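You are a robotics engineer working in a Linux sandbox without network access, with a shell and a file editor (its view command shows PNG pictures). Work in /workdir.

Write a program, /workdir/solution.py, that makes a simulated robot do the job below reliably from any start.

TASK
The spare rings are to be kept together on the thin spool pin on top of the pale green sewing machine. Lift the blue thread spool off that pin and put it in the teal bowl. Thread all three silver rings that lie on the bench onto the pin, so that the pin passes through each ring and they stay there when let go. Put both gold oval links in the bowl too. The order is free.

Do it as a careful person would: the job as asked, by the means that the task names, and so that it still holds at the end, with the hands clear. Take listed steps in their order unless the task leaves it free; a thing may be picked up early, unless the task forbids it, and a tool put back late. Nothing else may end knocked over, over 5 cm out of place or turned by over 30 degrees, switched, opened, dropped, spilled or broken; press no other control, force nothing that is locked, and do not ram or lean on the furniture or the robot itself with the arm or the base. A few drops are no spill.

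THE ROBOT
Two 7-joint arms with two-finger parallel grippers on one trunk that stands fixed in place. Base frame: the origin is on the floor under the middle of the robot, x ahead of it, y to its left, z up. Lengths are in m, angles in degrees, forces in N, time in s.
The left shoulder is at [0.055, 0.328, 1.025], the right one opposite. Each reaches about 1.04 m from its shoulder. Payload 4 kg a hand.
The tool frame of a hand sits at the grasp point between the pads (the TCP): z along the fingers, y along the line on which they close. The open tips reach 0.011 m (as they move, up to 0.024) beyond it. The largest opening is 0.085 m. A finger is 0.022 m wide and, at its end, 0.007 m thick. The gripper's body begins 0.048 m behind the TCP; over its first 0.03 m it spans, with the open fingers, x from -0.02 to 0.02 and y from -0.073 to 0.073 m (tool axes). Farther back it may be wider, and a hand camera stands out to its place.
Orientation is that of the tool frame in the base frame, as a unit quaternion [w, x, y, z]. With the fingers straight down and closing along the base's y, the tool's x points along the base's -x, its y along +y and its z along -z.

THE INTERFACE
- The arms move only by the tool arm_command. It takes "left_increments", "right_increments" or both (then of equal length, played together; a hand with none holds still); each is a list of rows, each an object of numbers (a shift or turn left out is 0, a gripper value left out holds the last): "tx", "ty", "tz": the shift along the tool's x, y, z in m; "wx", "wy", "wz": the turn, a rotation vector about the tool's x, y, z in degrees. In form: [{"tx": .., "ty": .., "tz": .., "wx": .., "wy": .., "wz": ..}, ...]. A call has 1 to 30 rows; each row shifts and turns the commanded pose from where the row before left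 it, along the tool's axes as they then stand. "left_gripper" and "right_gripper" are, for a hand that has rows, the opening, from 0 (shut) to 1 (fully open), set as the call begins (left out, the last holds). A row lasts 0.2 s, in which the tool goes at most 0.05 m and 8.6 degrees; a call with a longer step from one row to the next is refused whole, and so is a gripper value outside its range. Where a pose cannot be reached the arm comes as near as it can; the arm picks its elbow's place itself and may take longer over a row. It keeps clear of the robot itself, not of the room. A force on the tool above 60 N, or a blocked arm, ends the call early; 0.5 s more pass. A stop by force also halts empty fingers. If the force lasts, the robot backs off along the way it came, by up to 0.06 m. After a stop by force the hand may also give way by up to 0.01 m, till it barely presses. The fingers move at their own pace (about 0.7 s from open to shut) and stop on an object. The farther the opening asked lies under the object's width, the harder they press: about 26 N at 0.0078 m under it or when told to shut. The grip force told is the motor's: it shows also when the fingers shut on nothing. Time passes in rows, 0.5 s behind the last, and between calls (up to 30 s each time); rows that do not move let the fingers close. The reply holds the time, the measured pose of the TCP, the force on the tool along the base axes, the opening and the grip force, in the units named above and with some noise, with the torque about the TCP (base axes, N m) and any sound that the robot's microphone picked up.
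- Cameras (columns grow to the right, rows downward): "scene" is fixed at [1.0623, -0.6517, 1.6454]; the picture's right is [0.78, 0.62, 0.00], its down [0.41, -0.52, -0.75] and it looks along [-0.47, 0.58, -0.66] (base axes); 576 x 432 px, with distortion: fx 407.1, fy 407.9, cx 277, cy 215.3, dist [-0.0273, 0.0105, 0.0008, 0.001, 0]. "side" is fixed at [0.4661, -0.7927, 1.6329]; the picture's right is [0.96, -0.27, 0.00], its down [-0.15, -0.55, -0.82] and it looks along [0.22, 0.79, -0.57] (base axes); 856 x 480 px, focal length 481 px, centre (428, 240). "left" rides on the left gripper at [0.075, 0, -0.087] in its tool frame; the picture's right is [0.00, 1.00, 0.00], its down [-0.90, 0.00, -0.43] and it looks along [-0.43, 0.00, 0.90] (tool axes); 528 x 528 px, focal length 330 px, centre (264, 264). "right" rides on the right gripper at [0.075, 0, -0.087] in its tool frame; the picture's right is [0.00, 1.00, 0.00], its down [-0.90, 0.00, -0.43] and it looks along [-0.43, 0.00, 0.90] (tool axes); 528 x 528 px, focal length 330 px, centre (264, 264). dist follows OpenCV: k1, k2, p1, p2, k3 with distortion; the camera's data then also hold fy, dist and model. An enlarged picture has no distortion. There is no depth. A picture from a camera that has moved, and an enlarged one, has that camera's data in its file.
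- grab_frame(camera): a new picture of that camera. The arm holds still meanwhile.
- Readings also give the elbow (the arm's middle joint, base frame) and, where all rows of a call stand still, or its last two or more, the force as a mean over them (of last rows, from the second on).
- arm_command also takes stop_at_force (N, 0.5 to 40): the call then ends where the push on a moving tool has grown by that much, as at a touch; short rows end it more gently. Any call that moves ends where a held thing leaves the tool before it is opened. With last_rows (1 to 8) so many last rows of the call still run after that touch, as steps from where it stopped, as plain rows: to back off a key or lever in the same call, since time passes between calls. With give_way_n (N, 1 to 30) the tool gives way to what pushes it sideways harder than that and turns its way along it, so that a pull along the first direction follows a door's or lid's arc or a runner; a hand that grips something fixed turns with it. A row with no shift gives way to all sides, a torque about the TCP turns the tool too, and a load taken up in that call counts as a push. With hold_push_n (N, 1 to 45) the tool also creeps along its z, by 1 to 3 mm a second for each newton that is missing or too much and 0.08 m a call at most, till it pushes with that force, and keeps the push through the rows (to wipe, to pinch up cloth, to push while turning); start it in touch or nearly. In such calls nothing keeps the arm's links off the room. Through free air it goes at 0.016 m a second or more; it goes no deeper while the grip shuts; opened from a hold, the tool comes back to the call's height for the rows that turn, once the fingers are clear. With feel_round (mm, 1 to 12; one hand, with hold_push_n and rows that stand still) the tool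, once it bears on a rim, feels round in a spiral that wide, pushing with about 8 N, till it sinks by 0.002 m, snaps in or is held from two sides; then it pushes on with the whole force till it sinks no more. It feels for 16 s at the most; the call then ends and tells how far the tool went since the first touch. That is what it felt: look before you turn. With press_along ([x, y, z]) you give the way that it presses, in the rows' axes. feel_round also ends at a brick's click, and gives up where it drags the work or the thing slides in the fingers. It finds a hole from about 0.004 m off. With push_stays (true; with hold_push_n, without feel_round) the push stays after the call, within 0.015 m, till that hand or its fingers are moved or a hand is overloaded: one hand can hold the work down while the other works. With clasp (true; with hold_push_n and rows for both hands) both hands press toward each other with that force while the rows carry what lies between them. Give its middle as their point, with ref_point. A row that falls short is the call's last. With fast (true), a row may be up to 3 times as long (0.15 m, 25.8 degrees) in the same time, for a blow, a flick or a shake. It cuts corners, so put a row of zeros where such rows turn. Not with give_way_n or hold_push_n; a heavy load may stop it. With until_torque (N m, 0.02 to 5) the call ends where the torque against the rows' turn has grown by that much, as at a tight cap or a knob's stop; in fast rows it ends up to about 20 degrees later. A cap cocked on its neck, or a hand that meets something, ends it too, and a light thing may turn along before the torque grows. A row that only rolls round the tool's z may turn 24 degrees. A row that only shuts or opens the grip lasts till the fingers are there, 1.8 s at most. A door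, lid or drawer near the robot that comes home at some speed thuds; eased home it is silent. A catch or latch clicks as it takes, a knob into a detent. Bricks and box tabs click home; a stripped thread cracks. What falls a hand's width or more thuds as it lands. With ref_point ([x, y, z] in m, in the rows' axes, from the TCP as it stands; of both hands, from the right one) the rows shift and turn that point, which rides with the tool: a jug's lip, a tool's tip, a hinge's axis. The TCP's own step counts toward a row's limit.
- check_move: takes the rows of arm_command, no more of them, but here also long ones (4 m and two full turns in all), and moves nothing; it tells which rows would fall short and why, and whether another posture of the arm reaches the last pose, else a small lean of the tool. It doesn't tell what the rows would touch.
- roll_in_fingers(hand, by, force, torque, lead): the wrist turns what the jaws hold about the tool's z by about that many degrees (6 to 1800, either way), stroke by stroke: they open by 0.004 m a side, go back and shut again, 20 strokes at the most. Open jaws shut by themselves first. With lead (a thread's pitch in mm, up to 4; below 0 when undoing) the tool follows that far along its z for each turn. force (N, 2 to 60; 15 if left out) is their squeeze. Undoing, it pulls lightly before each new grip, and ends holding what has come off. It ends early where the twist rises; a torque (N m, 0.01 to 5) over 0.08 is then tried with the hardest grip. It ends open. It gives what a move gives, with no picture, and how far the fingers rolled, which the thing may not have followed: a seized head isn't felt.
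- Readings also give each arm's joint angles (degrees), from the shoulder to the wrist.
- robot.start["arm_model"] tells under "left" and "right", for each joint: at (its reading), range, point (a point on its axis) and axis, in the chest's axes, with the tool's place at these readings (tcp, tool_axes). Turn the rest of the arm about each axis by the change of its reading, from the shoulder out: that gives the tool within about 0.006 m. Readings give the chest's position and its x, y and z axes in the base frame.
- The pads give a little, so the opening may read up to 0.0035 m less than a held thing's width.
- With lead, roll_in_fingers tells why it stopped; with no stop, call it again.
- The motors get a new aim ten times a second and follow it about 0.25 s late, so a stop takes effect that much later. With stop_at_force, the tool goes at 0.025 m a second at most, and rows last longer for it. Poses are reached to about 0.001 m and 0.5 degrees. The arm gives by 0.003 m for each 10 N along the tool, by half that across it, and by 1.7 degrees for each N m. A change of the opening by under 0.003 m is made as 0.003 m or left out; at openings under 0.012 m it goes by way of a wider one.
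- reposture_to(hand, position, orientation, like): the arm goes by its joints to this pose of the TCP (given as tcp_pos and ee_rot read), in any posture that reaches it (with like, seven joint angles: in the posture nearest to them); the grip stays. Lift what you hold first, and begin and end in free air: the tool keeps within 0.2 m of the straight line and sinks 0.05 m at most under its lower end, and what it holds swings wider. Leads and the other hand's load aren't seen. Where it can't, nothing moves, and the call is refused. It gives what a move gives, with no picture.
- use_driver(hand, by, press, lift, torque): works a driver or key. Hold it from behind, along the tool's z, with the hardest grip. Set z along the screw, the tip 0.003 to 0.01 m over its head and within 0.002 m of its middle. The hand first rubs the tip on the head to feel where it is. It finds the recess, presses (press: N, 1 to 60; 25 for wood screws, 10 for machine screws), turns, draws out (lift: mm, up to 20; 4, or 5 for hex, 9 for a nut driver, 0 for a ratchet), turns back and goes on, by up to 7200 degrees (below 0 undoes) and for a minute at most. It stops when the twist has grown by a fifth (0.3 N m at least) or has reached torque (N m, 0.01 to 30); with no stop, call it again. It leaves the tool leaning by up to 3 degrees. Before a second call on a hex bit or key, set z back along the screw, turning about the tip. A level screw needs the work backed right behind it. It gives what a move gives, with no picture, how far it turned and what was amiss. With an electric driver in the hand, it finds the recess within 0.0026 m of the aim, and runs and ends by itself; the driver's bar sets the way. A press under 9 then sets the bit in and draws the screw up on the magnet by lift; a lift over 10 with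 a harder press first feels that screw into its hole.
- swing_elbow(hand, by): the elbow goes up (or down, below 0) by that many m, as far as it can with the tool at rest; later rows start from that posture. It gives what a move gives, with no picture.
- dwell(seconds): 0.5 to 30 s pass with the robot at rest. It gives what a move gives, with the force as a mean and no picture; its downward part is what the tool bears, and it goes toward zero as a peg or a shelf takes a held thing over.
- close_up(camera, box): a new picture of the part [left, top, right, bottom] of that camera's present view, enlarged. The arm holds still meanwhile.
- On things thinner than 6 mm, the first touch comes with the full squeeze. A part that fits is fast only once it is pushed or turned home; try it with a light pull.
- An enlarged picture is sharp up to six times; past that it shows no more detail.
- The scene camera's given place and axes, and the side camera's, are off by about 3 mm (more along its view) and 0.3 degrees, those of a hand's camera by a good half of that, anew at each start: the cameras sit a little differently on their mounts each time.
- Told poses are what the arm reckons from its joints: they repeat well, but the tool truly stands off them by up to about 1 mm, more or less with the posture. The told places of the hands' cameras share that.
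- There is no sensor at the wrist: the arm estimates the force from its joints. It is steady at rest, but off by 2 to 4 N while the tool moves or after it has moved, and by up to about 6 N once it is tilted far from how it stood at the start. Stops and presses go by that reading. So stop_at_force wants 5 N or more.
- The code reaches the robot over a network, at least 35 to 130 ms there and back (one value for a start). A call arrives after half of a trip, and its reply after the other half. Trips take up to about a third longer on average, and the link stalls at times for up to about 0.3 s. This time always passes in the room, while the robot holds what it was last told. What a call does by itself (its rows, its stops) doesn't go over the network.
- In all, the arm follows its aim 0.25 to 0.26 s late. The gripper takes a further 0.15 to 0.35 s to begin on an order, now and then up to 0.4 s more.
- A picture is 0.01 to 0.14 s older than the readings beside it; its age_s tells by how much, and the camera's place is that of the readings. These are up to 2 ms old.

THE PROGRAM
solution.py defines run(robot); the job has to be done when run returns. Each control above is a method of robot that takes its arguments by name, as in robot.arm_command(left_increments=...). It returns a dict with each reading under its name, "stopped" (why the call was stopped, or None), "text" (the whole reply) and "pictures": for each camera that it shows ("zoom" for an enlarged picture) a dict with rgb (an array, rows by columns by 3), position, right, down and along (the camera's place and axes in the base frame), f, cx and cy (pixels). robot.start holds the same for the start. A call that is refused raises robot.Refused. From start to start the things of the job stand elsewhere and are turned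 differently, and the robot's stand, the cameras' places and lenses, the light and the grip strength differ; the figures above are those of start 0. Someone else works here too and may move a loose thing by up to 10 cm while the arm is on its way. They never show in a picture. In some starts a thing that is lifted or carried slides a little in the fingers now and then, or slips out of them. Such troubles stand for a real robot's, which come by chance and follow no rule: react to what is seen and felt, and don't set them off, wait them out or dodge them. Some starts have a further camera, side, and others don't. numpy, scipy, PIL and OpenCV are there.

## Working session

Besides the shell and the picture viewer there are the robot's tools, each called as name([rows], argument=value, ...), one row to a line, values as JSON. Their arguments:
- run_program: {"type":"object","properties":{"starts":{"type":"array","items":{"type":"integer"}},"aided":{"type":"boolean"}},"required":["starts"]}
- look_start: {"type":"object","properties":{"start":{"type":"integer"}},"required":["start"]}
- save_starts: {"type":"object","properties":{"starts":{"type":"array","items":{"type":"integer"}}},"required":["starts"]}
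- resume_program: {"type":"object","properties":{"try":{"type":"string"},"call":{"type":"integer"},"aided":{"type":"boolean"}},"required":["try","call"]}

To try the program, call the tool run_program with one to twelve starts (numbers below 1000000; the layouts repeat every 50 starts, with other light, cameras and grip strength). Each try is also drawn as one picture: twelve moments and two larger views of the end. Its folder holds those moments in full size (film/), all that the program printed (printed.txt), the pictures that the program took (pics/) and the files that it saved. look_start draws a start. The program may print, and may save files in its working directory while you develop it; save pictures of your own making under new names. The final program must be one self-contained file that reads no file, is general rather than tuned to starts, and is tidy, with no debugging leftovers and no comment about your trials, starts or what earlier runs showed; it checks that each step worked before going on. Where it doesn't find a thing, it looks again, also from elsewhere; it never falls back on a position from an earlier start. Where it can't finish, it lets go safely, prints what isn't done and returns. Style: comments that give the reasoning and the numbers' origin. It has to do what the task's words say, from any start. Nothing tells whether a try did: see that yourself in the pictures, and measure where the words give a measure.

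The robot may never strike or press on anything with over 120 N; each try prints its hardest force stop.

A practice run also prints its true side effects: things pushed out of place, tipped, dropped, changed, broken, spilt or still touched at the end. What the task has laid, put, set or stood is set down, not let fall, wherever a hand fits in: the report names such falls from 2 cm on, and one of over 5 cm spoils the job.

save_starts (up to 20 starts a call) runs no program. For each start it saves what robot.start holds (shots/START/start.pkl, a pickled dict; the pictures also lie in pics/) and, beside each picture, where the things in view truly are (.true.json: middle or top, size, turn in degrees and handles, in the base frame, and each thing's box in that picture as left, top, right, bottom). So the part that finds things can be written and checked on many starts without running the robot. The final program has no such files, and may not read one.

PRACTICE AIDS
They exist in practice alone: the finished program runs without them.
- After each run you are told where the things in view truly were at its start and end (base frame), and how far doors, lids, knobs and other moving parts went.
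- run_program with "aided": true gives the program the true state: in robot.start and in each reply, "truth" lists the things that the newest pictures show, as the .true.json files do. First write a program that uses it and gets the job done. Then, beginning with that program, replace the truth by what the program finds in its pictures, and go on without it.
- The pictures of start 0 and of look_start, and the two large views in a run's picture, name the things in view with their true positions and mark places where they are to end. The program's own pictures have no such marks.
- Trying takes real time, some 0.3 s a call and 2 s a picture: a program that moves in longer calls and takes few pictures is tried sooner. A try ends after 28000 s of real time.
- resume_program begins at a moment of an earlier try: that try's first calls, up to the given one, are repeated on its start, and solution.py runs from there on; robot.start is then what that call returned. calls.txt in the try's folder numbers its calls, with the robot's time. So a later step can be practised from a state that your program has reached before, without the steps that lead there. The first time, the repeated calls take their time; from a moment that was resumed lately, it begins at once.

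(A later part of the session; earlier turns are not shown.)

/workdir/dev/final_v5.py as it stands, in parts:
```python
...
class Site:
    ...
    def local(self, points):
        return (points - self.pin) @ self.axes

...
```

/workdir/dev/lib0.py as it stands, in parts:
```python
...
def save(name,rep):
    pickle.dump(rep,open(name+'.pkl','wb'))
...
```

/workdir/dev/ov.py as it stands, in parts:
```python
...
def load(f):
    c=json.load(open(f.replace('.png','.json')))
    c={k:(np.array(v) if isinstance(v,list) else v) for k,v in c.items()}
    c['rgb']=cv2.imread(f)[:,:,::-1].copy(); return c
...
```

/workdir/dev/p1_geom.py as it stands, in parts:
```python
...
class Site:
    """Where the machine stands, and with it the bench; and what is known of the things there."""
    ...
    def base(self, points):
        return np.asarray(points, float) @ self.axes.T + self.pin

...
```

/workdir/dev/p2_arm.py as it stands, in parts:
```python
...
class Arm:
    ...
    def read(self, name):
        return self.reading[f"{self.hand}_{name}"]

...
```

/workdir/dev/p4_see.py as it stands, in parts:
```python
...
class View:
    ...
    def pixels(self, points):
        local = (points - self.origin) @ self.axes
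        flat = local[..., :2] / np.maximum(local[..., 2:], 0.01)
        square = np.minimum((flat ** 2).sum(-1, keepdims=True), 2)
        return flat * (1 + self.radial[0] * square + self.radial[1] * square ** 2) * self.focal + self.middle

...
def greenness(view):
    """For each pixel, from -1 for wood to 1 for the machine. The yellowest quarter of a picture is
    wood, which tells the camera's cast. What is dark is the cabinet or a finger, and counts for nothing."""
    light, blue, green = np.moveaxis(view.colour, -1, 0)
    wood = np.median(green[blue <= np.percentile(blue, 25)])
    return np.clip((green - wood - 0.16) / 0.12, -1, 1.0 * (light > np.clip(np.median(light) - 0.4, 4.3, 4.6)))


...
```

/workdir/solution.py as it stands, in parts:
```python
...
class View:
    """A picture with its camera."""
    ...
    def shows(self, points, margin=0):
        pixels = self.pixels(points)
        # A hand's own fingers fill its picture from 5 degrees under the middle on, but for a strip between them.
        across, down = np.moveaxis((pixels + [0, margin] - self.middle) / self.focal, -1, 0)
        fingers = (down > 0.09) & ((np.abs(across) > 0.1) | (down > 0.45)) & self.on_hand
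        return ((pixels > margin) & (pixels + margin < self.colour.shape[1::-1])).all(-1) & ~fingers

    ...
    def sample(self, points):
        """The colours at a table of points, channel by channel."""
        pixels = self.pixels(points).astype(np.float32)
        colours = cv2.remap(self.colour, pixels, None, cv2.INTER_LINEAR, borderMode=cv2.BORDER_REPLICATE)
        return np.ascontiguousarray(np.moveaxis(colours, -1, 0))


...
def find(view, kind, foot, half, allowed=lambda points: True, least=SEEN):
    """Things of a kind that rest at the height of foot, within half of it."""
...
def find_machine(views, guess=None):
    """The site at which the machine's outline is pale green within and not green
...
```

```bash
cd /workdir && sed -n 1260,1600p solution.py
```

```text
        site = self.site
        self.see_bowl(view)
        spots = site.spots()
        spots = spots[self.clearness(view, spots) > 0]

        def loose(points, kind, floor):
            free = site.floor_under(points) == floor
            if floor == TOP_Z:   # the hand wheel bears a ring whose middle is a little beyond the edge
                free = box_distance(site.local(points), MACHINE) < 0.012 + points[..., 2] - floor
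            free &= ~site.hides(view.origin, points) & (box_distance(site.local(points), FITTINGS) > 0)
            sight = view.origin - points
            for level in range(site.done["ring"] + 1) if kind == "ring" and floor == TOP_Z else ():
                # Seen at a slant, a ring high on the stack seems to lie beside the pin.
                free &= apart(points + sight / sight[..., 2:] * 2 * RING_WIRE * level, site.pin) > 0.016
            if kind != "rosette":   # that has a ring in its middle and is blue round it
                free &= ~site.by_rosette(points, 0.05 if kind == "spool" else 0.03)
            return free

        for floor in floors:
            shown = spots[np.abs(spots[:, 2] - floor) < 0.01, :2]
            if len(shown):
                foot, half = np.append((shown.min(0) + shown.max(0)) / 2, floor), np.ptp(shown, axis=0) / 2 + 0.05
                for kind in ("rosette", *kinds) if floor == BENCH_Z else kinds:
                    least = 0.7 if kind == "spool" else SEEN   # a piece of the blue rosette gets up to 0.62
                    for thing in find(view, kind, foot, half, lambda points: loose(points, kind, floor), least)[::-1]:
                        site.note(thing)

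    def in_bowl(self, arm, kind):
        """The things of a kind that the hand's camera shows in the bowl. The spool rests on the
        links, often at a slant, and then agrees less well; but nothing else in there is blue."""
        view = self.picture(arm)
        foot, least = (BOWL_FLOOR + 0.003, 0.25) if kind == "spool" else (BOWL_FLOOR, SEEN)
        return find(view, kind, self.site.bowl + foot * UP, 0.025, least=least) if self.see_bowl(view) else []

    def sight(self, arm, thing):
        """The thing as the hand's camera shows it now, or None. It takes the place of what was noted."""
        site, view = self.site, self.picture(arm)
        self.take_in(view)
        site.forget(thing)
        found = find(view, thing.kind, thing.centre - thing.half_height * UP, 0.025)
        seen = min(found, key=thing.unlike, default=None)
        if seen is None:
            return None
        seen.score = max(seen.score, thing.score)
        if site.by_rosette(seen.centre, 0.03 if seen.score >= SURE else 0.06):   # its button, or its pleats
            return None
        site.note(seen)
        if seen.kind == "spool" and site.on_pin(seen):   # its bore tells best where the pin is
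            site.pin = seen.centre * [1, 1, 0]
        return seen


# ---------------------------------------------------------------------------
# The job
# ---------------------------------------------------------------------------
class Job:
    def __init__(self, robot):
        self.arms = left, right = Arm(robot, "left"), Arm(robot, "right")
        left.partner, right.partner = right, left
        self.scout = Scout(robot, self.arms)
        self.pin_cleared = False

    @property
    def site(self):
        return self.scout.site

    def work(self):
        self.scout.find_site()
        for _ in range(2):   # the second round takes up what the first left, or the inspection found
            for kind in WANTED:
                if kind != "ring" or self.pin_is_bare():
                    self.clear_away(kind)
            self.inspect()
            if self.site.done == WANTED:
                return

    def pin_is_bare(self):
        """Whether the spool is known to have left the pin; merely not seeing it there does not tell."""
        site = self.site
        return (self.pin_cleared or site.done["spool"]) and not any(map(site.on_pin, site.things))

    def clear_away(self, kind):
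        """Put away the things of one kind, as far as they can be found and held."""
        site, loss, sought = self.site, None, False
        for _ in range(8 + 4 * WANTED[kind]):
            try:
                self.free_hands()
                if self.unaccounted(kind) and not sought:
                    self.search(kind, loss)
                loss, sought = None, True
                things = [thing for thing in site.things if thing.kind == kind and len(site.tried(thing)) < 6]
                if site.done[kind] == WANTED[kind] or not things:
                    return
                self.put_away(min(things, key=lambda thing: (thing.score < SURE, len(site.tried(thing)), -thing.score)))
            except Setback as setback:
                print(f"{kind}: {setback}")
                loss, sought = setback if isinstance(setback, Lost) else loss, False

    def unaccounted(self, kind):
        """Whether some thing of this kind is neither in its place nor clearly seen elsewhere."""
        seen = sum(thing.kind == kind and thing.score >= SURE for thing in self.site.things)
        return self.site.done[kind] + seen < WANTED[kind]

    def search(self, kind, loss):
        """Look for a missing thing, outwards from the place where it was lost, if there is one.
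        In the bowl or on the pin it hides among its like, so these come after their surroundings."""
        scout, site = self.scout, self.site

        def found_on(tour):
            for view in tour:
                scout.take_in(view, FLOORS, {"ring", "link", kind})
                if not self.unaccounted(kind):
                    return True

        if loss is None:
            found_on(scout.tour(scout.before_machine(), 0.4, 14))
        elif kind == "ring" and loss.silent and loss.place[2] > TOP_Z and apart(loss.place, site.pin) < 0.04:
            tours = scout.tour(loss.place, 0.05, 3, depth=0.1), scout.tour(loss.place, 0.1, 3)   # the top, then below
            if not any(map(found_on, tours)):
                print("ring: it fell without a thud and shows nowhere else, so it is taken to be round the pin")
                site.done[kind] += 1
        else:
            tour = scout.tour(loss.place, 0.1, 10)
            if not found_on(itertools.islice(tour, 2)) and not self.fell_in_bowl(kind, loss.place):
                found_on(tour)

    def fell_in_bowl(self, kind, place):
        """Whether a link or the spool that was lost at this place shows in the bowl. If so, it stays there."""
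        site, tips = self.site, np.array([[0, 0, 0.03, 0.004]])
        if kind == "ring" or apart(place, site.bowl) > BOWL_R + 0.05 or place[2] < BENCH_Z + 0.005:
            return False
        ways = [(arm, *bowl_release(site, arm, tips, 0.04, arm.aim[:3])) for arm in self.arms]
        arm, pose, _ = min(ways, key=lambda way: way[2])
        arm.travel(site, backed(pose, 0.085), gap=0.04)
        for thing in self.scout.in_bowl(arm, kind):
            if all(thing.unlike(old) > 0.005 for old in site.in_bowl if old.kind == kind):
                print(f"{kind}: it is in the bowl, but may have fallen in instead of being set down")
                site.in_bowl.append(thing)
                site.done[kind] += 1
                return True
        return False

    def put_away(self, thing):
        site = self.site
        grasp = choose_grasp(site, self.arms, thing)
        if thing.kind != "spool" and (grasp is None or grasp.cost > 4.5 or site.by_edge(thing.centre, RING_R)):
            grasp = choose_drag(site, self.arms, thing) or grasp
        if grasp is None:
            site.tries += 3 * [(thing.centre, 0.0)]   # it gets one more chance when the others are out of the way
            raise Setback("no hand can get at it")
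        thing = self.close_in(thing, grasp)
        if grasp.draw is not None:
            self.drag(thing, grasp)
            return
        self.lift(thing, grasp)
        if thing.kind == "ring":
            self.onto_pin(grasp.arm, thing, grasp.pose)
        else:
            self.into_bowl(grasp.arm, thing)
        site.done[thing.kind] += 1

    def close_in(self, thing, grasp):
        """Bring the fingers down to the thing. It is looked at twice on the way, as someone
        may move it; gives it as last seen."""
        arm = grasp.arm
        arm.travel(self.site, look_pose(grasp.pose), gap=max(grasp.opening, 0.03))   # shut fingers would hide it
        thing = self.correct(thing, grasp)
        if grasp.opening < 0.03:
            arm.set_gap(grasp.opening)
        # The second look is from as near as the fingers can still move sideways.
        share = 0.45 if thing.kind == "spool" else 0.15
        arm.way_out = [look_pose(grasp.pose)]
        arm.move(grasp.pose + share * (look_pose(grasp.pose) - grasp.pose), step=0.02)
        arm.sync()
        if grasp.draw is None:
            thing = self.correct(thing, grasp)
        self.site.tries.append((thing.centre, grasp.pose[3]))
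        # The tips must bear on the surface even if the hand is 2 mm off. The arm gives by 0.4 mm for each newton.
        arm.feel(shifted(grasp.pose, -0.0035 * UP), force=12)
        return thing

    def correct(self, thing, grasp):
        """Fit the grasp to what the camera shows now, and give the thing as seen."""
        site, seen = self.site, self.scout.sight(grasp.arm, thing)
        if seen is None:
            site.tries.append((thing.centre, grasp.pose[3]))
            raise Lost("it is not where it was seen", thing.centre)
        turn = 0 if seen.upright else wrap(bearing(seen.axis) - bearing(thing.axis), 180)
        if apart(seen.centre, thing.centre) > 0.01 or abs(turn) > 15 or seen.upright != thing.upright:
            raise Setback("it lies otherwise than was thought")
        grasp.pose += (grasp_pose(seen, grasp.pose[3] + turn, grasp.pose[4], grasp.width)
                       - grasp_pose(thing, *grasp.pose[3:], grasp.width))
        if not site.on_pin(seen) and approach_room(site, seen, grasp.pose, grasp.opening) < -0.001:
            raise Setback("something is in the hand's way")
        return seen

    def drag(self, thing, drag):
        site, arm = self.site, drag.arm
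        site.forget(thing)
        arm.feel(shifted(drag.pose, drag.draw - 0.001 * UP), force=15)
        thing.centre = thing.centre + (arm.aim - drag.pose)[:3] * [1, 1, 0]
        arm.way_out = [shifted(arm.aim, 0.012 * UP), look_pose(arm.aim)]
        arm.back_out()
        arm.set_gap(0.04)
        if not self.scout.sight(arm, thing):
            raise Lost("it did not follow the fingers", thing.centre)

    def lift(self, thing, grasp):
        site, arm, pose = self.site, grasp.arm, grasp.pose
        gap = arm.set_gap(grasp.width - SQUEEZE)
        site.forget(thing)
        # The pads give 3.5 mm at most. But a ring that reads over 1 mm too narrow is
        # probably caught off its middle, from where it would spring out on the way.
        give = 0.0012 if thing.kind == "ring" and len(site.tried(thing)) < 3 else 0.004
        if not -give < gap - grasp.width < 0.004:
            arm.set_gap(grasp.opening)
            raise Lost(f"the jaws shut to {gap * 1000:.0f} mm and do not have it", thing.centre)
        arm.load = held_balls(thing, pose)
        if site.on_pin(thing):
            arm.sync()   # the pin has drawn the hand to its line
            arm.way_out = [shifted(arm.aim, SPOOL_LIFT * UP)]
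            arm.move(*arm.way_out, step=0.008)
            self.pin_cleared = True
        else:
            arm.move(shifted(pose, 0.03 * UP), step=0.015)
        arm.way_out = []

    def lower(self, arm, thing, pose):
        """Let the thing down the last bit by feel. Gives how far short of pose the hand was stopped."""
        try:
            return arm.feel(pose)
        except Lost as loss:   # from this low it comes to no harm; the camera will show where it went
            print(f"{thing.kind}: {loss} just over its place")
            return 0

    def reach_bowl(self, arm):
        """Carry the load to the bowl and see that this is still there. Gives the pose to let go in."""
        site = self.site
        for _ in range(4):
            bowl = site.bowl
            pose, cost = bowl_release(site, arm, arm.load, arm.gap + LET_GO, arm.load_place())
            if not np.isfinite(cost):
                raise Setback("the hand does not get into the bowl")
            arm.travel(site, beside_bowl(site, arm.load, pose[3]))
            if self.scout.see_bowl(self.scout.picture(arm)):
                if apart(site.bowl, bowl) < 0.012:
                    return shifted(pose, site.bowl - bowl)
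            elif not self.scout.seek_bowl():
                break
        raise Setback("the bowl is not where it was seen")

    def into_bowl(self, arm, thing):
        site, pose = self.site, self.reach_bowl(arm)
        slide, opening = room_to_slide(arm, pose), arm.gap + LET_GO
        arm.way_out = [backed(pose, 0.085)]
        arm.move(*bowl_entry(site, arm, pose, slide), step=0.02)
        if self.lower(arm, thing, pose) > 0.016 + slide:   # more than the links would account for
            raise Setback("the hand meets something before it is down in the bowl")
        arm.set_gap(opening)
        arm.back_out()
        inside = self.scout.in_bowl(arm, thing.kind)
        if not inside or apart(pose[:3], site.bowl) > 0.04:
            raise Lost("it does not show in the bowl", pose[:3])
        site.in_bowl.append(inside[0])

    def onto_pin(self, arm, ring, pose):
        site = self.site
        over, down, _ = threading_poses(site, arm, ring, pose)
        # The last stretch is level, with the ring's far side 7 mm over the pin's tip.
        before, near = (shifted(over, 0.004 * UP - back * heading(over[3])) for back in (0.045, 0.013))
        arm.travel(site, before, near, over)
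        arm.way_out = [over, before]
        if self.lower(arm, ring, shifted(down, -0.001 * UP)) > (over - down)[2] - 0.015:
            raise Setback("it does not pass over the pin")
        arm.set_gap(ring.width + 0.014)
        clear = shifted(arm.aim, 0.006 * UP)
        arm.way_out = [clear, shifted(backed(clear, 0.06), 0.03 * UP)]
        arm.back_out()
        if not any(map(site.on_pin, find(self.scout.picture(arm), "ring", site.stack_top(), 0.02))):
            raise Lost("it does not show round the pin", site.stack_top())

    def free_hands(self):
        """Back out of any tight place, lay down what is still held, and unwind the joints."""
        for arm in self.arms:
            arm.back_out()
            if arm.load is not None:
                pose = resting_pose(self.site, arm)
                try:
                    arm.travel(self.site, shifted(pose, 0.03 * UP))
                except Stuck:   # then straight down, on whatever is there
                    pose = shifted(arm.aim, (pose - arm.aim)[2] * UP)
                arm.feel(shifted(pose, -0.002 * UP))
                place, arm.way_out = arm.load_place(), [look_pose(arm.aim)]
                arm.set_gap(arm.gap + LET_GO)
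                raise Lost("it had to be laid down on the way", place)
            if arm.wound():
                arm.park(self.site)

    def inspect(self):
        """Look over the bench and the machine afresh: what lies loose there is not in its place."""
        scout, site = self.scout, self.site
        self.settle(self.free_hands)
        site.things, site.tries = [thing for thing in site.things if thing.kind in ("rosette", "spool")], []
        for view in scout.tour(scout.before_machine(), 0.25, 3):
            scout.take_in(view, FLOORS)
        for kind in WANTED:
            loose = sum(thing.kind == kind and thing.score >= SURE for thing in site.things)
            site.done[kind] = max(0, min(site.done[kind], WANTED[kind] - loose))
        if not scout.seek_bowl():
            site.done.update(link=0, spool=0)

    def settle(self, step):
        """Do a step that has to be got through, also if it takes a few attempts."""
        for _ in range(4):
            try:
                return step()
            except Setback as setback:
                print(setback)

    def leave(self):
        """Take the hands clear, and say how far the job got."""
        if self.site is not None:
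            self.settle(self.free_hands)
            for arm in self.arms:
                self.settle(lambda: arm.park(self.site))
        done = dict.fromkeys(WANTED, 0) if self.site is None else self.site.done
        undone = [f"{WANTED[kind] - done[kind]} {kind}(s) not {'on the pin' if kind == 'ring' else 'in the bowl'}"
                  for kind in WANTED if done[kind] < WANTED[kind]]
        print("Not done: " + "; ".join(undone) if undone else "Done: spool and links in the bowl, rings on the pin.")


def run(robot):
    job = Job(robot)
    try:
        job.work()
    except Setback as setback:
        print(setback)
    finally:
        job.leave()
```

```bash
cd /workdir && ls runs/059_start728/pics | head -70 | tr '\n' ' '; ls runs/059_start728/film; cat dev/x_log.py; cat dev/mkd.sh; cat dev/mont.py; grep -n -i "stop\|force" runs/059_start728/calls.txt | head
```

```text
000_left.json 000_left.png 000_right.json 000_right.png 000_scene.json 000_scene.png 000_side.json 000_side.png 008_left.json 008_left.png 010_left.json 010_left.png 013_left.json 013_left.png 017_left.json 017_left.png 019_left.json 019_left.png 026_left.json 026_left.png 032_left.json 032_left.png 034_left.json 034_left.png 043_left.json 043_left.png 048_left.json 048_left.png 050_left.json 050_left.png 056_left.json 056_left.png 062_left.json 062_left.png 065_left.json 065_left.png 068_left.json 068_left.png 070_left.json 070_left.png 080_left.json 080_left.png 082_left.json 082_left.png 085_left.json 085_left.png 087_left.json 087_left.png 090_left.json 090_left.png 092_left.json 092_left.png 098_left.json 098_left.png 104_left.json 104_left.png 107_left.json 107_left.png 109_left.json 109_left.png 128_left.json 128_left.png 130_left.json 130_left.png 132_left.json 132_left.png 147_left.json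 147_left.png 149_left.json 149_left.png 00_0s.png
01_55s.png
02_115s.png
03_174s.png
04_282s.png
05_442s.png
06_686s.png
07_901s.png
08_1120s.png
09_1317s.png
10_1627s.png
11_1993s.png


# ---- development only: log to a file
import json, traceback, time as _time
np.set_printoptions(precision=4, suppress=True, linewidth=190)
_L = open('log.txt', 'w')
_S = dict(truth=None, n=0, t=0, pics=[])
def LOG(*a): print('[%5.1f #%d]' % (_S['t'], _S['n']), *a, file=_L, flush=True)
class Proxy:
    def __init__(s, r): s.r, s.start, s.Refused = r, r.start, r.Refused
    def __getattr__(s, name):
        def call(**k):
            out = getattr(s.r, name)(**k); _S['n'] += 1; _S['t'] = out.get('time', _S['t'])
            if name == 'grab_frame':
                _S['truth'] = out.get('truth')
                p = out['pictures'][k['camera']]
                _S['pics'].append(dict(tag=traceback.extract_stack()[-3].name, camera=k['camera'], zoom=False, position=list(map(float, p['position'])), truth=out.get('truth') or [], aim=None, gap=None))
                json.dump(_S['pics'], open('shots.json', 'w'), default=str)
            if out.get('stopped'): LOG('   stopped:', out['stopped'][:90])
            if 'thud' in out.get('text', ''): LOG('   THUD')
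            return out
        return call
_NAMES = {'ring': 'harness ring', 'link': 'hook link', 'spool': 'thread spool'}
def _err(t):
    T = [np.array(x['centre']) for x in (_S['truth'] or []) if x['name'] == _NAMES.get(t.kind) and 'centre' in x]
    return '' if not T else 'err %s' % (min((t.centre - c for c in T), key=np.linalg.norm) * 1000).round(1)
def _th(t): return 'None' if not t else '%s %s %s %.2f' % (t.kind, t.centre.round(3), 'up' if t.upright else 'yaw %.0f' % bearing(t.axis), t.score)
def _st(arm): return '%s %s gap %.4f F %s q %s' % (arm.hand, arm.measured().round(3), arm.read('finger_gap'), arm.read('ft_force'), np.round(arm.read('joint angles')).astype(int))
def _wrap(owner, name, after=None, before=None):
    f = owner[name] if isinstance(owner, dict) else getattr(owner, name)
    def g(*a, **k):
        if before: LOG(name, before(*a, **k))
        try: r = f(*a, **k)
        except Setback as e:
            if not getattr(e, 'logged', 0): e.logged = 1; LOG('!!', name, type(e).__name__, e, getattr(e, 'place', ''))
            raise
        if after: LOG(' ' + name, after(r, *a, **k))
        return r
    owner.__setitem__(name, g) if isinstance(owner, dict) else setattr(owner, name, g)
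_G = globals()
_gr = lambda g, *a: 'None' if g is None else '%s %s open %.3f cost %.1f %s' % (g.arm.hand, g.pose.round(3), g.opening, g.cost, '' if g.draw is None else g.draw.round(3))
_wrap(_G, 'find_machine', lambda r, *a: (r[0] and (r[0].pin, round(r[0].yaw, 1)), round(r[1], 2)))
_wrap(_G, 'choose_grasp', _gr); _wrap(_G, 'choose_drag', _gr)
_wrap(Scout, 'picture', lambda r, s, arm: _st(arm))
_wrap(_G, 'camera_place', lambda r, *a: ((1000 * r[0]).round(1), round(float(r[1]), 2)))
_wrap(Scout, 'see_bowl', lambda r, s, v: (r, s.site.bowl))
_wrap(Scout, 'take_in', lambda r, s, *a: ' | '.join(_th(t) for t in s.site.things if t.kind != 'rosette'))
_wrap(Scout, 'sight', lambda r, *a: _th(r) + ' ' + (_err(r) if r else ''))
_wrap(Scout, 'in_bowl', lambda r, *a: ' | '.join(_th(t) + ' ' + _err(t) for t in r))
_wrap(Arm, 'feel', lambda r, arm, *a, **k: '%.4f %s' % (r, _st(arm)))
_wrap(Arm, 'set_gap', lambda r, arm, g: '%.4f -> %.4f' % (g, r))
_wrap(Arm, 'take_posture', lambda r, arm: _st(arm), lambda arm: _st(arm))
_wrap(Arm, 'route', lambda r, arm, site, *a: [list(site.local(p[:3]).round(2).tolist()) for p in r])
_wrap(Arm, 'move')
_wrap(Job, 'put_away', lambda r, j, t: j.site.done, lambda j, t: _th(t))
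_wrap(Job, 'search', lambda r, j, *a: j.site.done, lambda j, k, l: (k, l and (l.place, l.silent)))
_wrap(Job, 'inspect', lambda r, j: j.site.done, lambda j: '')
_wrap(Job, 'fell_in_bowl', lambda r, j, *a: r)
for _n in ('correct', 'lift', 'free_hands', 'reach_bowl', 'into_bowl', 'onto_pin', 'drag'): _wrap(Job, _n)
_run = run
def run(robot):
    _run(Proxy(robot))
#!/bin/bash
/workdir/dev/mk.sh p1_geom.py p2_arm.py p3_plan.py p4_see.py p5_scout.py p6_job.py "$@"
import sys
from PIL import Image, ImageDraw
out,cols=sys.argv[1],int(sys.argv[2]); fs=sys.argv[3:]
sc=1
if fs[0].startswith('s='): sc=float(fs[0][2:]); fs=fs[1:]
ims=[Image.open(f).convert('RGB') for f in fs]
ims=[i.resize((int(i.width*sc),int(i.height*sc)),Image.LANCZOS) for i in ims] if sc!=1 else ims
w=max(i.width for i in ims);h=max(i.height for i in ims)
W=Image.new('RGB',(w*cols,h*((len(ims)+cols-1)//cols)))
D=ImageDraw.Draw(W)
for i,im in enumerate(ims):
    W.paste(im,(w*(i%cols),h*(i//cols))); D.text((w*(i%cols)+3,h*(i//cols)+3),fs[i][-38:],fill='red')
W.save(out)
```

```bash
cd /workdir && P=runs/059_start728/pics && python3 dev/mont.py /tmp/m.png 4 s=0.7 $P/065_left.png $P/068_left.png $P/070_left.png $P/080_left.png $P/082_left.png $P/085_left.png $P/087_left.png $P/090_left.png && for n in 065 068 070 080 082; do python3 -c "
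import json;d=json.load(open('$P/${n}_left.json'));print($n if False else '$n',{k:d[k] for k in d if k in('position','along','time')})" 2>/dev/null || python3 - <<E
import json;d=json.load(open('$P/${n}_left.json'));print('$n',{k:d[k] for k in d if k in('position','along','time')})
E
done; cat runs/059_start728/printed.txt | head -5
```

```text
065 {'position': [0.6637, 0.6388, 1.3145], 'along': [0.0699, 0.036, -0.9969]}
068 {'position': [0.5949, 0.6883, 1.2999], 'along': [0.3535, -0.1419, -0.9246]}
070 {'position': [0.6202, 0.6766, 1.2543], 'along': [0.3537, -0.1428, -0.9244]}
080 {'position': [0.5125, 0.525, 1.1849], 'along': [-0.1655, -0.0716, -0.9836]}
082 {'position': [0.5571, 0.6218, 1.2848], 'along': [-0.0675, -0.1652, -0.984]}
spool: it lies otherwise than was thought
spool: it slipped out of the fingers
ring: it does not pass over the pin
ring: it had to be laid down on the way
ring: it does not pass over the pin
```

View /tmp/m.png

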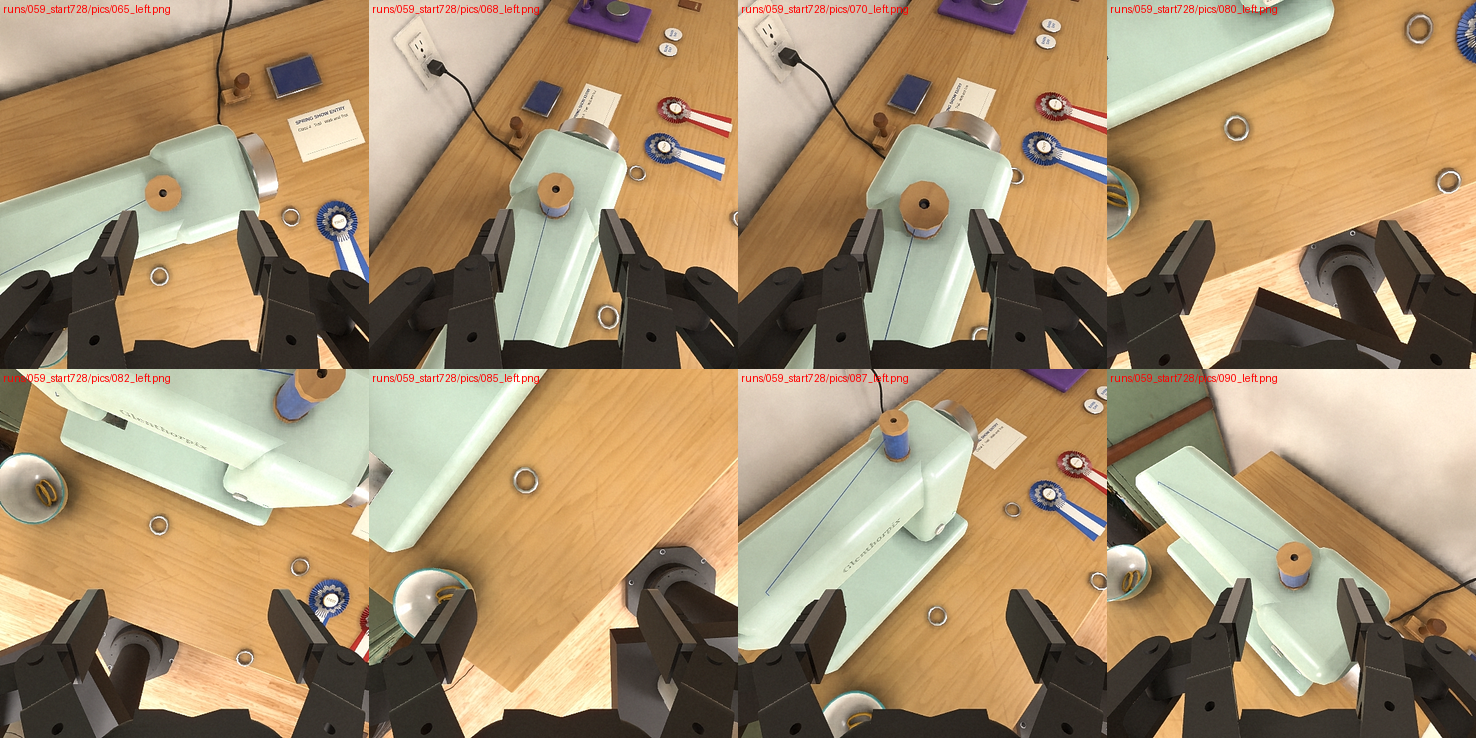

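```bash
cd /workdir && cat dev/ds.py | head -40; cat > dev/t_728.py <<'E'
import sys, json, numpy as np
sys.path.insert(0,'/workdir')
from PIL import Image
import solution as S
np.set_printoptions(precision=4,suppress=True)
P='/workdir/runs/059_start728/pics/'
def V(n,hand=True):
    d=json.load(open(P+n+'.json')); d['rgb']=np.array(Image.open(P+n+'.png').convert('RGB')); return S.View(d,hand)
views=[V('000_scene',0),V('000_side',0)]
site,sc=S.find_machine(views); print('rough',site.pin,site.yaw,sc)
close=[V(n+'_left') for n in ('008','010','013')]
site,sc=S.find_machine(close,site); print('close',site.pin,site.yaw,sc)
for n in ('065','068','070','082','087','090','092'):
    v=V(n+'_left')
    f=S.find(v,'spool',np.array([0.665,0.665,S.TOP_Z]),0.04)
    print(n,[(t.centre,t.upright,round(float(t.score),2)) for t in f])
E
python3 dev/t_728.py; P=runs/059_start728/pics; python3 dev/mont.py /tmp/m.png 3 s=0.8 $P/008_left.png $P/010_left.png $P/013_left.png
```

```text
import json, glob, os, numpy as np, cv2
def load(f):
    c=json.load(open(f[:-4]+'.json'))
    c['rgb']=cv2.imread(f)[:,:,::-1].copy(); c['file']=f; return c
def shots(run):
    S=json.load(open(run+'/shots.json')); F=sorted(f for f in glob.glob(run+'/pics/*.png') if not os.path.basename(f).startswith('000_'))
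    out=[];i=0
    for s in S:
        want='zoom' if s['zoom'] else s['camera']
        j=i
        while j<len(F) and not (F[j].endswith('_'+want+'.png') and np.allclose(json.load(open(F[j][:-4]+'.json'))['position'],s['position'],atol=2e-4)): j+=1
        if j==len(F): continue
        s['file']=F[j]; s['run']=run; i=j+1; out.append(s)
    return out
def all_shots(pat='runs/01[3-6]_*'):
    return [s for r in sorted(glob.glob(pat)) if os.path.exists(r+'/shots.json') for s in shots(r)]
rough [0.6669 0.6625 0.    ] 45.4299435812175 0.7735488727700104
close [0.6816 0.6447 0.    ] 44.89946231989714 0.8426550403968744
065 [(array([0.6626, 0.6596, 1.0925]), np.True_, 0.84)]
068 [(array([0.6606, 0.6595, 1.0925]), np.True_, 0.85)]
070 [(array([0.6601, 0.6594, 1.0925]), np.True_, 0.83)]
082 [(array([0.6746, 0.6701, 1.0925]), np.True_, 0.77)]
087 [(array([0.6734, 0.6685, 1.0925]), np.True_, 0.82)]
090 [(array([0.6759, 0.6698, 1.0925]), np.True_, 0.83)]
092 [(array([0.6758, 0.6693, 1.0925]), np.True_, 0.81)]
```

View /tmp/m.png

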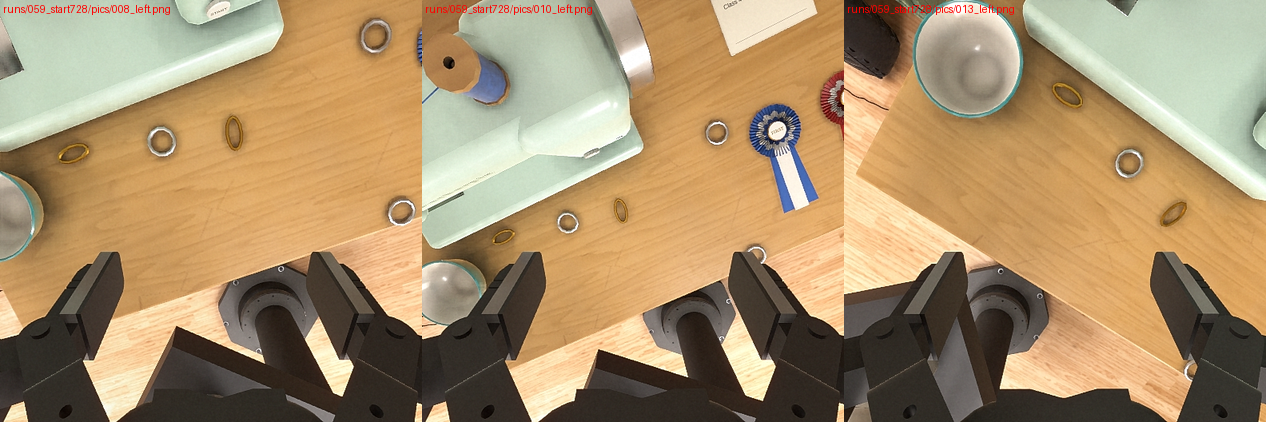

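```bash
cd /workdir && ls -d runs/05[89]* | tr '\n' ' '; ls runs | wc -l; for r in runs/*; do [ -d $r/pics ] && [ "$(ls $r/pics | wc -l)" -gt 10 ] && echo -n "$(basename $r) "; done; echo; ls shots | wc -l; nproc; cat > dev/t_728b.py <<'E'
exec(open('/workdir/dev/t_728.py').read().split("for n in ('065'")[0])
import cv2, itertools
true=S.Site([0.661,0.661],45)
out=[]
for n,v in zip(('008','010','013'),close):
    g=S.greenness(v); im=np.dstack([((g+1)*127).astype(np.uint8)]*3).copy()
    for st,col in ((true,(0,200,0)),(site,(255,0,0))):
        for box in S.MACHINE:
            c=np.array(list(itertools.product(*box.reshape(3,2))))
            h=cv2.convexHull(v.pixels(st.base(c)).astype(np.int32)); cv2.polylines(im,[h],True,col,1)
    out.append(im)
Image.fromarray(np.hstack(out)).save('/tmp/m.png')
E
python3 dev/t_728b.py
```

```text
runs/058_start13 runs/058_start14 runs/058_start23 runs/058_start4 runs/058_start6 runs/058_start9 runs/059_start715 runs/059_start716 runs/059_start717 runs/059_start718 runs/059_start719 runs/059_start720 runs/059_start721 runs/059_start723 runs/059_start724 runs/059_start725 runs/059_start726 runs/059_start728 227
058_start13 058_start14 058_start23 058_start4 058_start6 058_start9 059_start715 059_start716 059_start717 059_start718 059_start719 059_start720 059_start721 059_start723 059_start724 059_start725 059_start726 059_start728 
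120
2
rough [0.6669 0.6625 0.    ] 45.4299435812175 0.7735488727700104
close [0.6816 0.6447 0.    ] 44.89946231989714 0.8426550403968744
```

View /tmp/m.png

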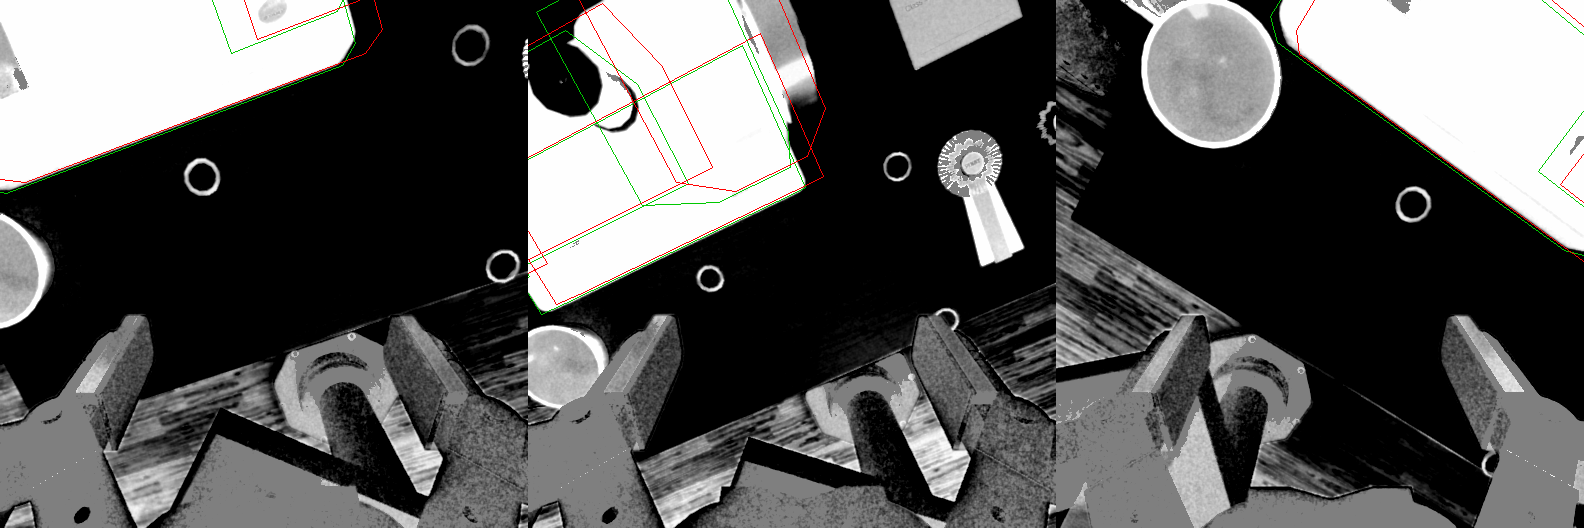

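```bash
cd /workdir && cat dev/ed.py; ls shots/28/pics; python3 -c "
import json;d=json.load(open('shots/28/pics/'+[f for f in __import__('os').listdir('shots/28/pics') if f.endswith('scene.true.json')][0]));print(str(d)[:900])"
cat > dev/t_site.py <<'E'
import sys, json, glob, os, importlib.util, numpy as np
from PIL import Image
np.set_printoptions(precision=1,suppress=True)
def mod(p):
    sp=importlib.util.spec_from_file_location('m',p); m=importlib.util.module_from_spec(sp); sys.modules['m']=m; sp.loader.exec_module(m); return m
S=mod(sys.argv[1])
def V(f,hand=True):
    d=json.load(open(f[:-4]+'.json')); d['rgb']=np.array(Image.open(f).convert('RGB')); return S.View(d,hand)
def truth(n):
    for f in glob.glob('/workdir/shots/%d/pics/*.true.json'%(n%50)):
        d=json.load(open(f)); d=d if isinstance(d,list) else d.get('things',d)
        for t in d:
            if t['name']=='thread spool': return np.array(t['centre'][:2])
for r in sorted(glob.glob(sys.argv[2] if len(sys.argv)>2 else '/workdir/runs/05[89]_*')):
    n=int(r.split('start')[1]); F=sorted(glob.glob(r+'/pics/*.png'))
    views=[V(f,False) for f in F if os.path.basename(f) in('000_scene.png','000_side.png')]
    close=[V(f) for f in F if not os.path.basename(f).startswith('000_') and ('left' in f or 'right' in f)][:3]
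    T=S.Site(truth(n),45 if n%50 in(22,23,28) else 0)
    a,sa=S.find_machine(views); b,sb=S.find_machine(close,a)
    sp=[]
    for v in close:
        f=[t for t in S.find(v,'spool',b.pin+S.TOP_Z*S.UP,0.05,least=0.5)]
        sp.append('%s %s %.2f'%(1000*T.local(f[0].centre)[:2],'up' if f[0].upright else 'lying',f[0].score) if f else '-')
    print(n,'rough',1000*T.local(a.pin)[:2],'%.1f %.2f'%(a.yaw-T.yaw,sa),'| close',1000*T.local(b.pin)[:2],'%.1f %.2f'%(b.yaw-T.yaw,sb),'|',sp,flush=True)
E
timeout 550 python3 dev/t_site.py dev/final_v5.py
```

```text
def sub(f, *pairs):
    s=open(f).read()
    for a,b in pairs:
        if isinstance(a, tuple):
            i=s.index(a[0]); j=s.index(a[1], i); s=s[:i]+b+s[j:]; continue
        assert s.count(a)==1,(f,a,s.count(a))
        s=s.replace(a,b)
    open(f,'w').write(s)
000_left.json
000_left.png
000_left.true.json
000_right.json
000_right.png
000_right.true.json
000_scene.json
000_scene.png
000_scene.true.json
000_side.json
000_side.png
000_side.true.json
{'time_s': 0.0, 'things': [{'name': 'thread spool', 'centre': [0.661, 0.661, 1.092], 'size': [0.032, 0.032, 0.045], 'yaw': -45.0, 'tilt': 1, 'foot_top_z': [1.07, 1.115], 'box': [433, 230, 452, 250]}, {'name': 'bowl', 'centre': [0.32, 0.769, 0.831], 'size': [0.124, 0.118, 0.061], 'yaw': 133.0, 'tilt': 0, 'foot_top_z': [0.8, 0.861], 'box': [398, 186, 433, 216]}, {'name': 'harness ring', 'centre': [0.496, 0.617, 0.803], 'size': [0.042, 0.042, 0.006], 'yaw': -138.0, 'tilt': 0, 'foot_top_z': [0.8, 0.806], 'box': [377, 247, 390, 258]}, {'name': 'spool pin', 'top': [0.661, 0.661, 1.07], 'size': [0.016, 0.016], 'yaw': -45.0}, {'name': 'harness ring', 'centre': [0.556, 0.26, 0.803], 'size': [0.042, 0.042, 0.006], 'yaw': 8.0, 'tilt': 0, 'foot_top_z': [0.8, 0.806], 'box': [274, 271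, 286, 283]}, {'name': 'harness ring', 'centre': [0.739, 0.418, 0.803], 'size': [0.042, 0.042, 0.006], 'yaw': -47.0, 't
13 rough [-5.1  9.9] -0.0 0.77 | close [3.3 2.7] 0.2 0.75 | ['-', '-', '[-1.4  1.3] up 0.82']
14 rough [-4.   3.2] -1.6 0.76 | close [ 7.3 -2. ] 0.1 0.92 | ['-', '-', '-']
23 rough [1.6 5.5] -0.2 0.60 | close [-2.4 -2.4] -1.3 0.85 | ['-', '-', '[-1.1 -0.6] up 0.87']
4 rough [-2.4 -1.9] 0.1 0.79 | close [-6.5  1.7] -2.9 0.72 | ['-', '-', '[0.9 1.6] up 0.83']
6 rough [2.4 0.5] -0.6 0.66 | close [2.8 2.5] 0.4 0.74 | ['-', '-', '[-0.6  1.4] up 0.85']
9 rough [-2.8  0.4] -0.1 0.74 | close [0.5 0.2] -0.6 0.82 | ['-', '-', '[1.4 1.5] up 0.84']
715 rough [ 2.4 -5.9] 0.7 0.79 | close [-4.4  0.3] -1.6 0.84 | ['-', '-', '[-2.   1.2] up 0.87']
716 rough [-1.7  3.5] -0.1 0.72 | close [ 2.3 -1.9] -0.2 0.81 | ['-', '-', '[-5.1 -1.4] up 0.82']
717 rough [-4.1 -9.5] -0.3 0.73 | close [-0.3  0.4] -1.7 0.84 | ['-', '-', '[1.1 3.2] up 0.85']
718 rough [ 1.5 -5.4] 0.6 0.76 | close [ 6.7 -0. ] -1.0 0.76 | ['-', '-', '[-23.8   0.4] lying 0.56']
719 rough [2.5 5. ] -0.1 0.60 | close [2. 0.] 0.4 0.74 | ['-', '-', '[-1.4  0.4] up 0.83']
720 rough [ 6.7 -1.8] 0.3 0.78 | close [ 0.6 -3.1] -0.5 0.88 | ['-', '-', '-']
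721 rough [-1.5 -8.3] -0.1 0.77 | close [ 0.7 -1.5] 0.3 0.75 | ['-', '-', '[-2.7 -0.4] up 0.84']
723 rough [ 1.7 -6.4] -0.0 0.79 | close [ 0.8 -0.3] -0.2 0.86 | ['-', '[0.1 1.1] up 0.62', '-']
724 rough [-8.4  0.5] -1.6 0.71 | close [2.  0.2] 0.1 0.69 | ['-', '-', '[-1.3 -0.8] up 0.83']
725 rough [ 1.4 -3.4] 0.6 0.71 | close [ 3.9 -0.7] -0.3 0.77 | ['-', '-', '[-2.6 -0.2] up 0.80']
726 rough [1.4 1.5] 0.3 0.75 | close [ 6.2 -5.5] -0.4 0.77 | ['-', '-', '[ 0.5 -4.2] up 0.74']
728 rough [ 5.2 -3.1] 0.4 0.77 | close [  3.  -26.1] -0.1 0.84 | ['-', '[-1.6 -3.2] up 0.86', '-']
```

```bash
cd /workdir && cat > dev/t_pin.py <<'E'
import sys, json, glob, os, numpy as np, pickle
sys.path.insert(0,'/workdir')
from PIL import Image
import solution as S
def V(f,hand=True):
    d=json.load(open(f[:-4]+'.json')); d['rgb']=np.array(Image.open(f).convert('RGB')); return S.View(d,hand),d['rgb']
def truth(n):
    for f in glob.glob('/workdir/shots/%d/pics/*.true.json'%(n%50)):
        for t in json.load(open(f))['things']:
            if t['name']=='thread spool': return np.array([*t['centre'][:2],0])
cases=[]
for r in sorted(glob.glob('/workdir/runs/05[89]_*')):
    n=int(r.split('start')[1]); pin=truth(n); spool=True
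    for f in sorted(glob.glob(r+'/pics/*.png')):
        if os.path.basename(f).startswith('000_') or not('left' in f or 'right' in f): continue
        d=json.load(open(f[:-4]+'.json'))
        p=pin if n!=728 or int(os.path.basename(f).split('_')[0])<75 else np.array([.674,.671,0])
        if np.linalg.norm(np.array(d['position'])-p-S.TOP_Z*S.UP)>0.45 or d['position'][2]<1.15: continue
        v,rgb=V(f); pts=p+np.array([[0,0,S.TOP_Z],[0,0,S.PIN_TOP_Z]])
        if not v.shows(pts,25).all(): continue
        if [t for t in S.find(v,'spool',p+S.TOP_Z*S.UP,0.01,least=0.5)]: continue
        cases.append((n,f,p))
pickle.dump(cases,open('/tmp/pincases.pkl','wb')); print(len(cases))
import random; random.seed(1); W=Image.new('RGB',(8*180,4*180))
sel=[c for c in cases if c[0]==728][:40:4]+random.sample([c for c in cases if c[0]!=728],22)
for i,(n,f,p) in enumerate(sel):
    v,rgb=V(f); x,y=v.pixels(p+1.09*S.UP).astype(int)
    W.paste(Image.fromarray(rgb).crop((x-60,y-60,x+60,y+60)).resize((180,180),Image.LANCZOS),(180*(i%8),180*(i//8)))
W.save('/tmp/m.png')
E
timeout 550 python3 dev/t_pin.py
```

```text
129
```

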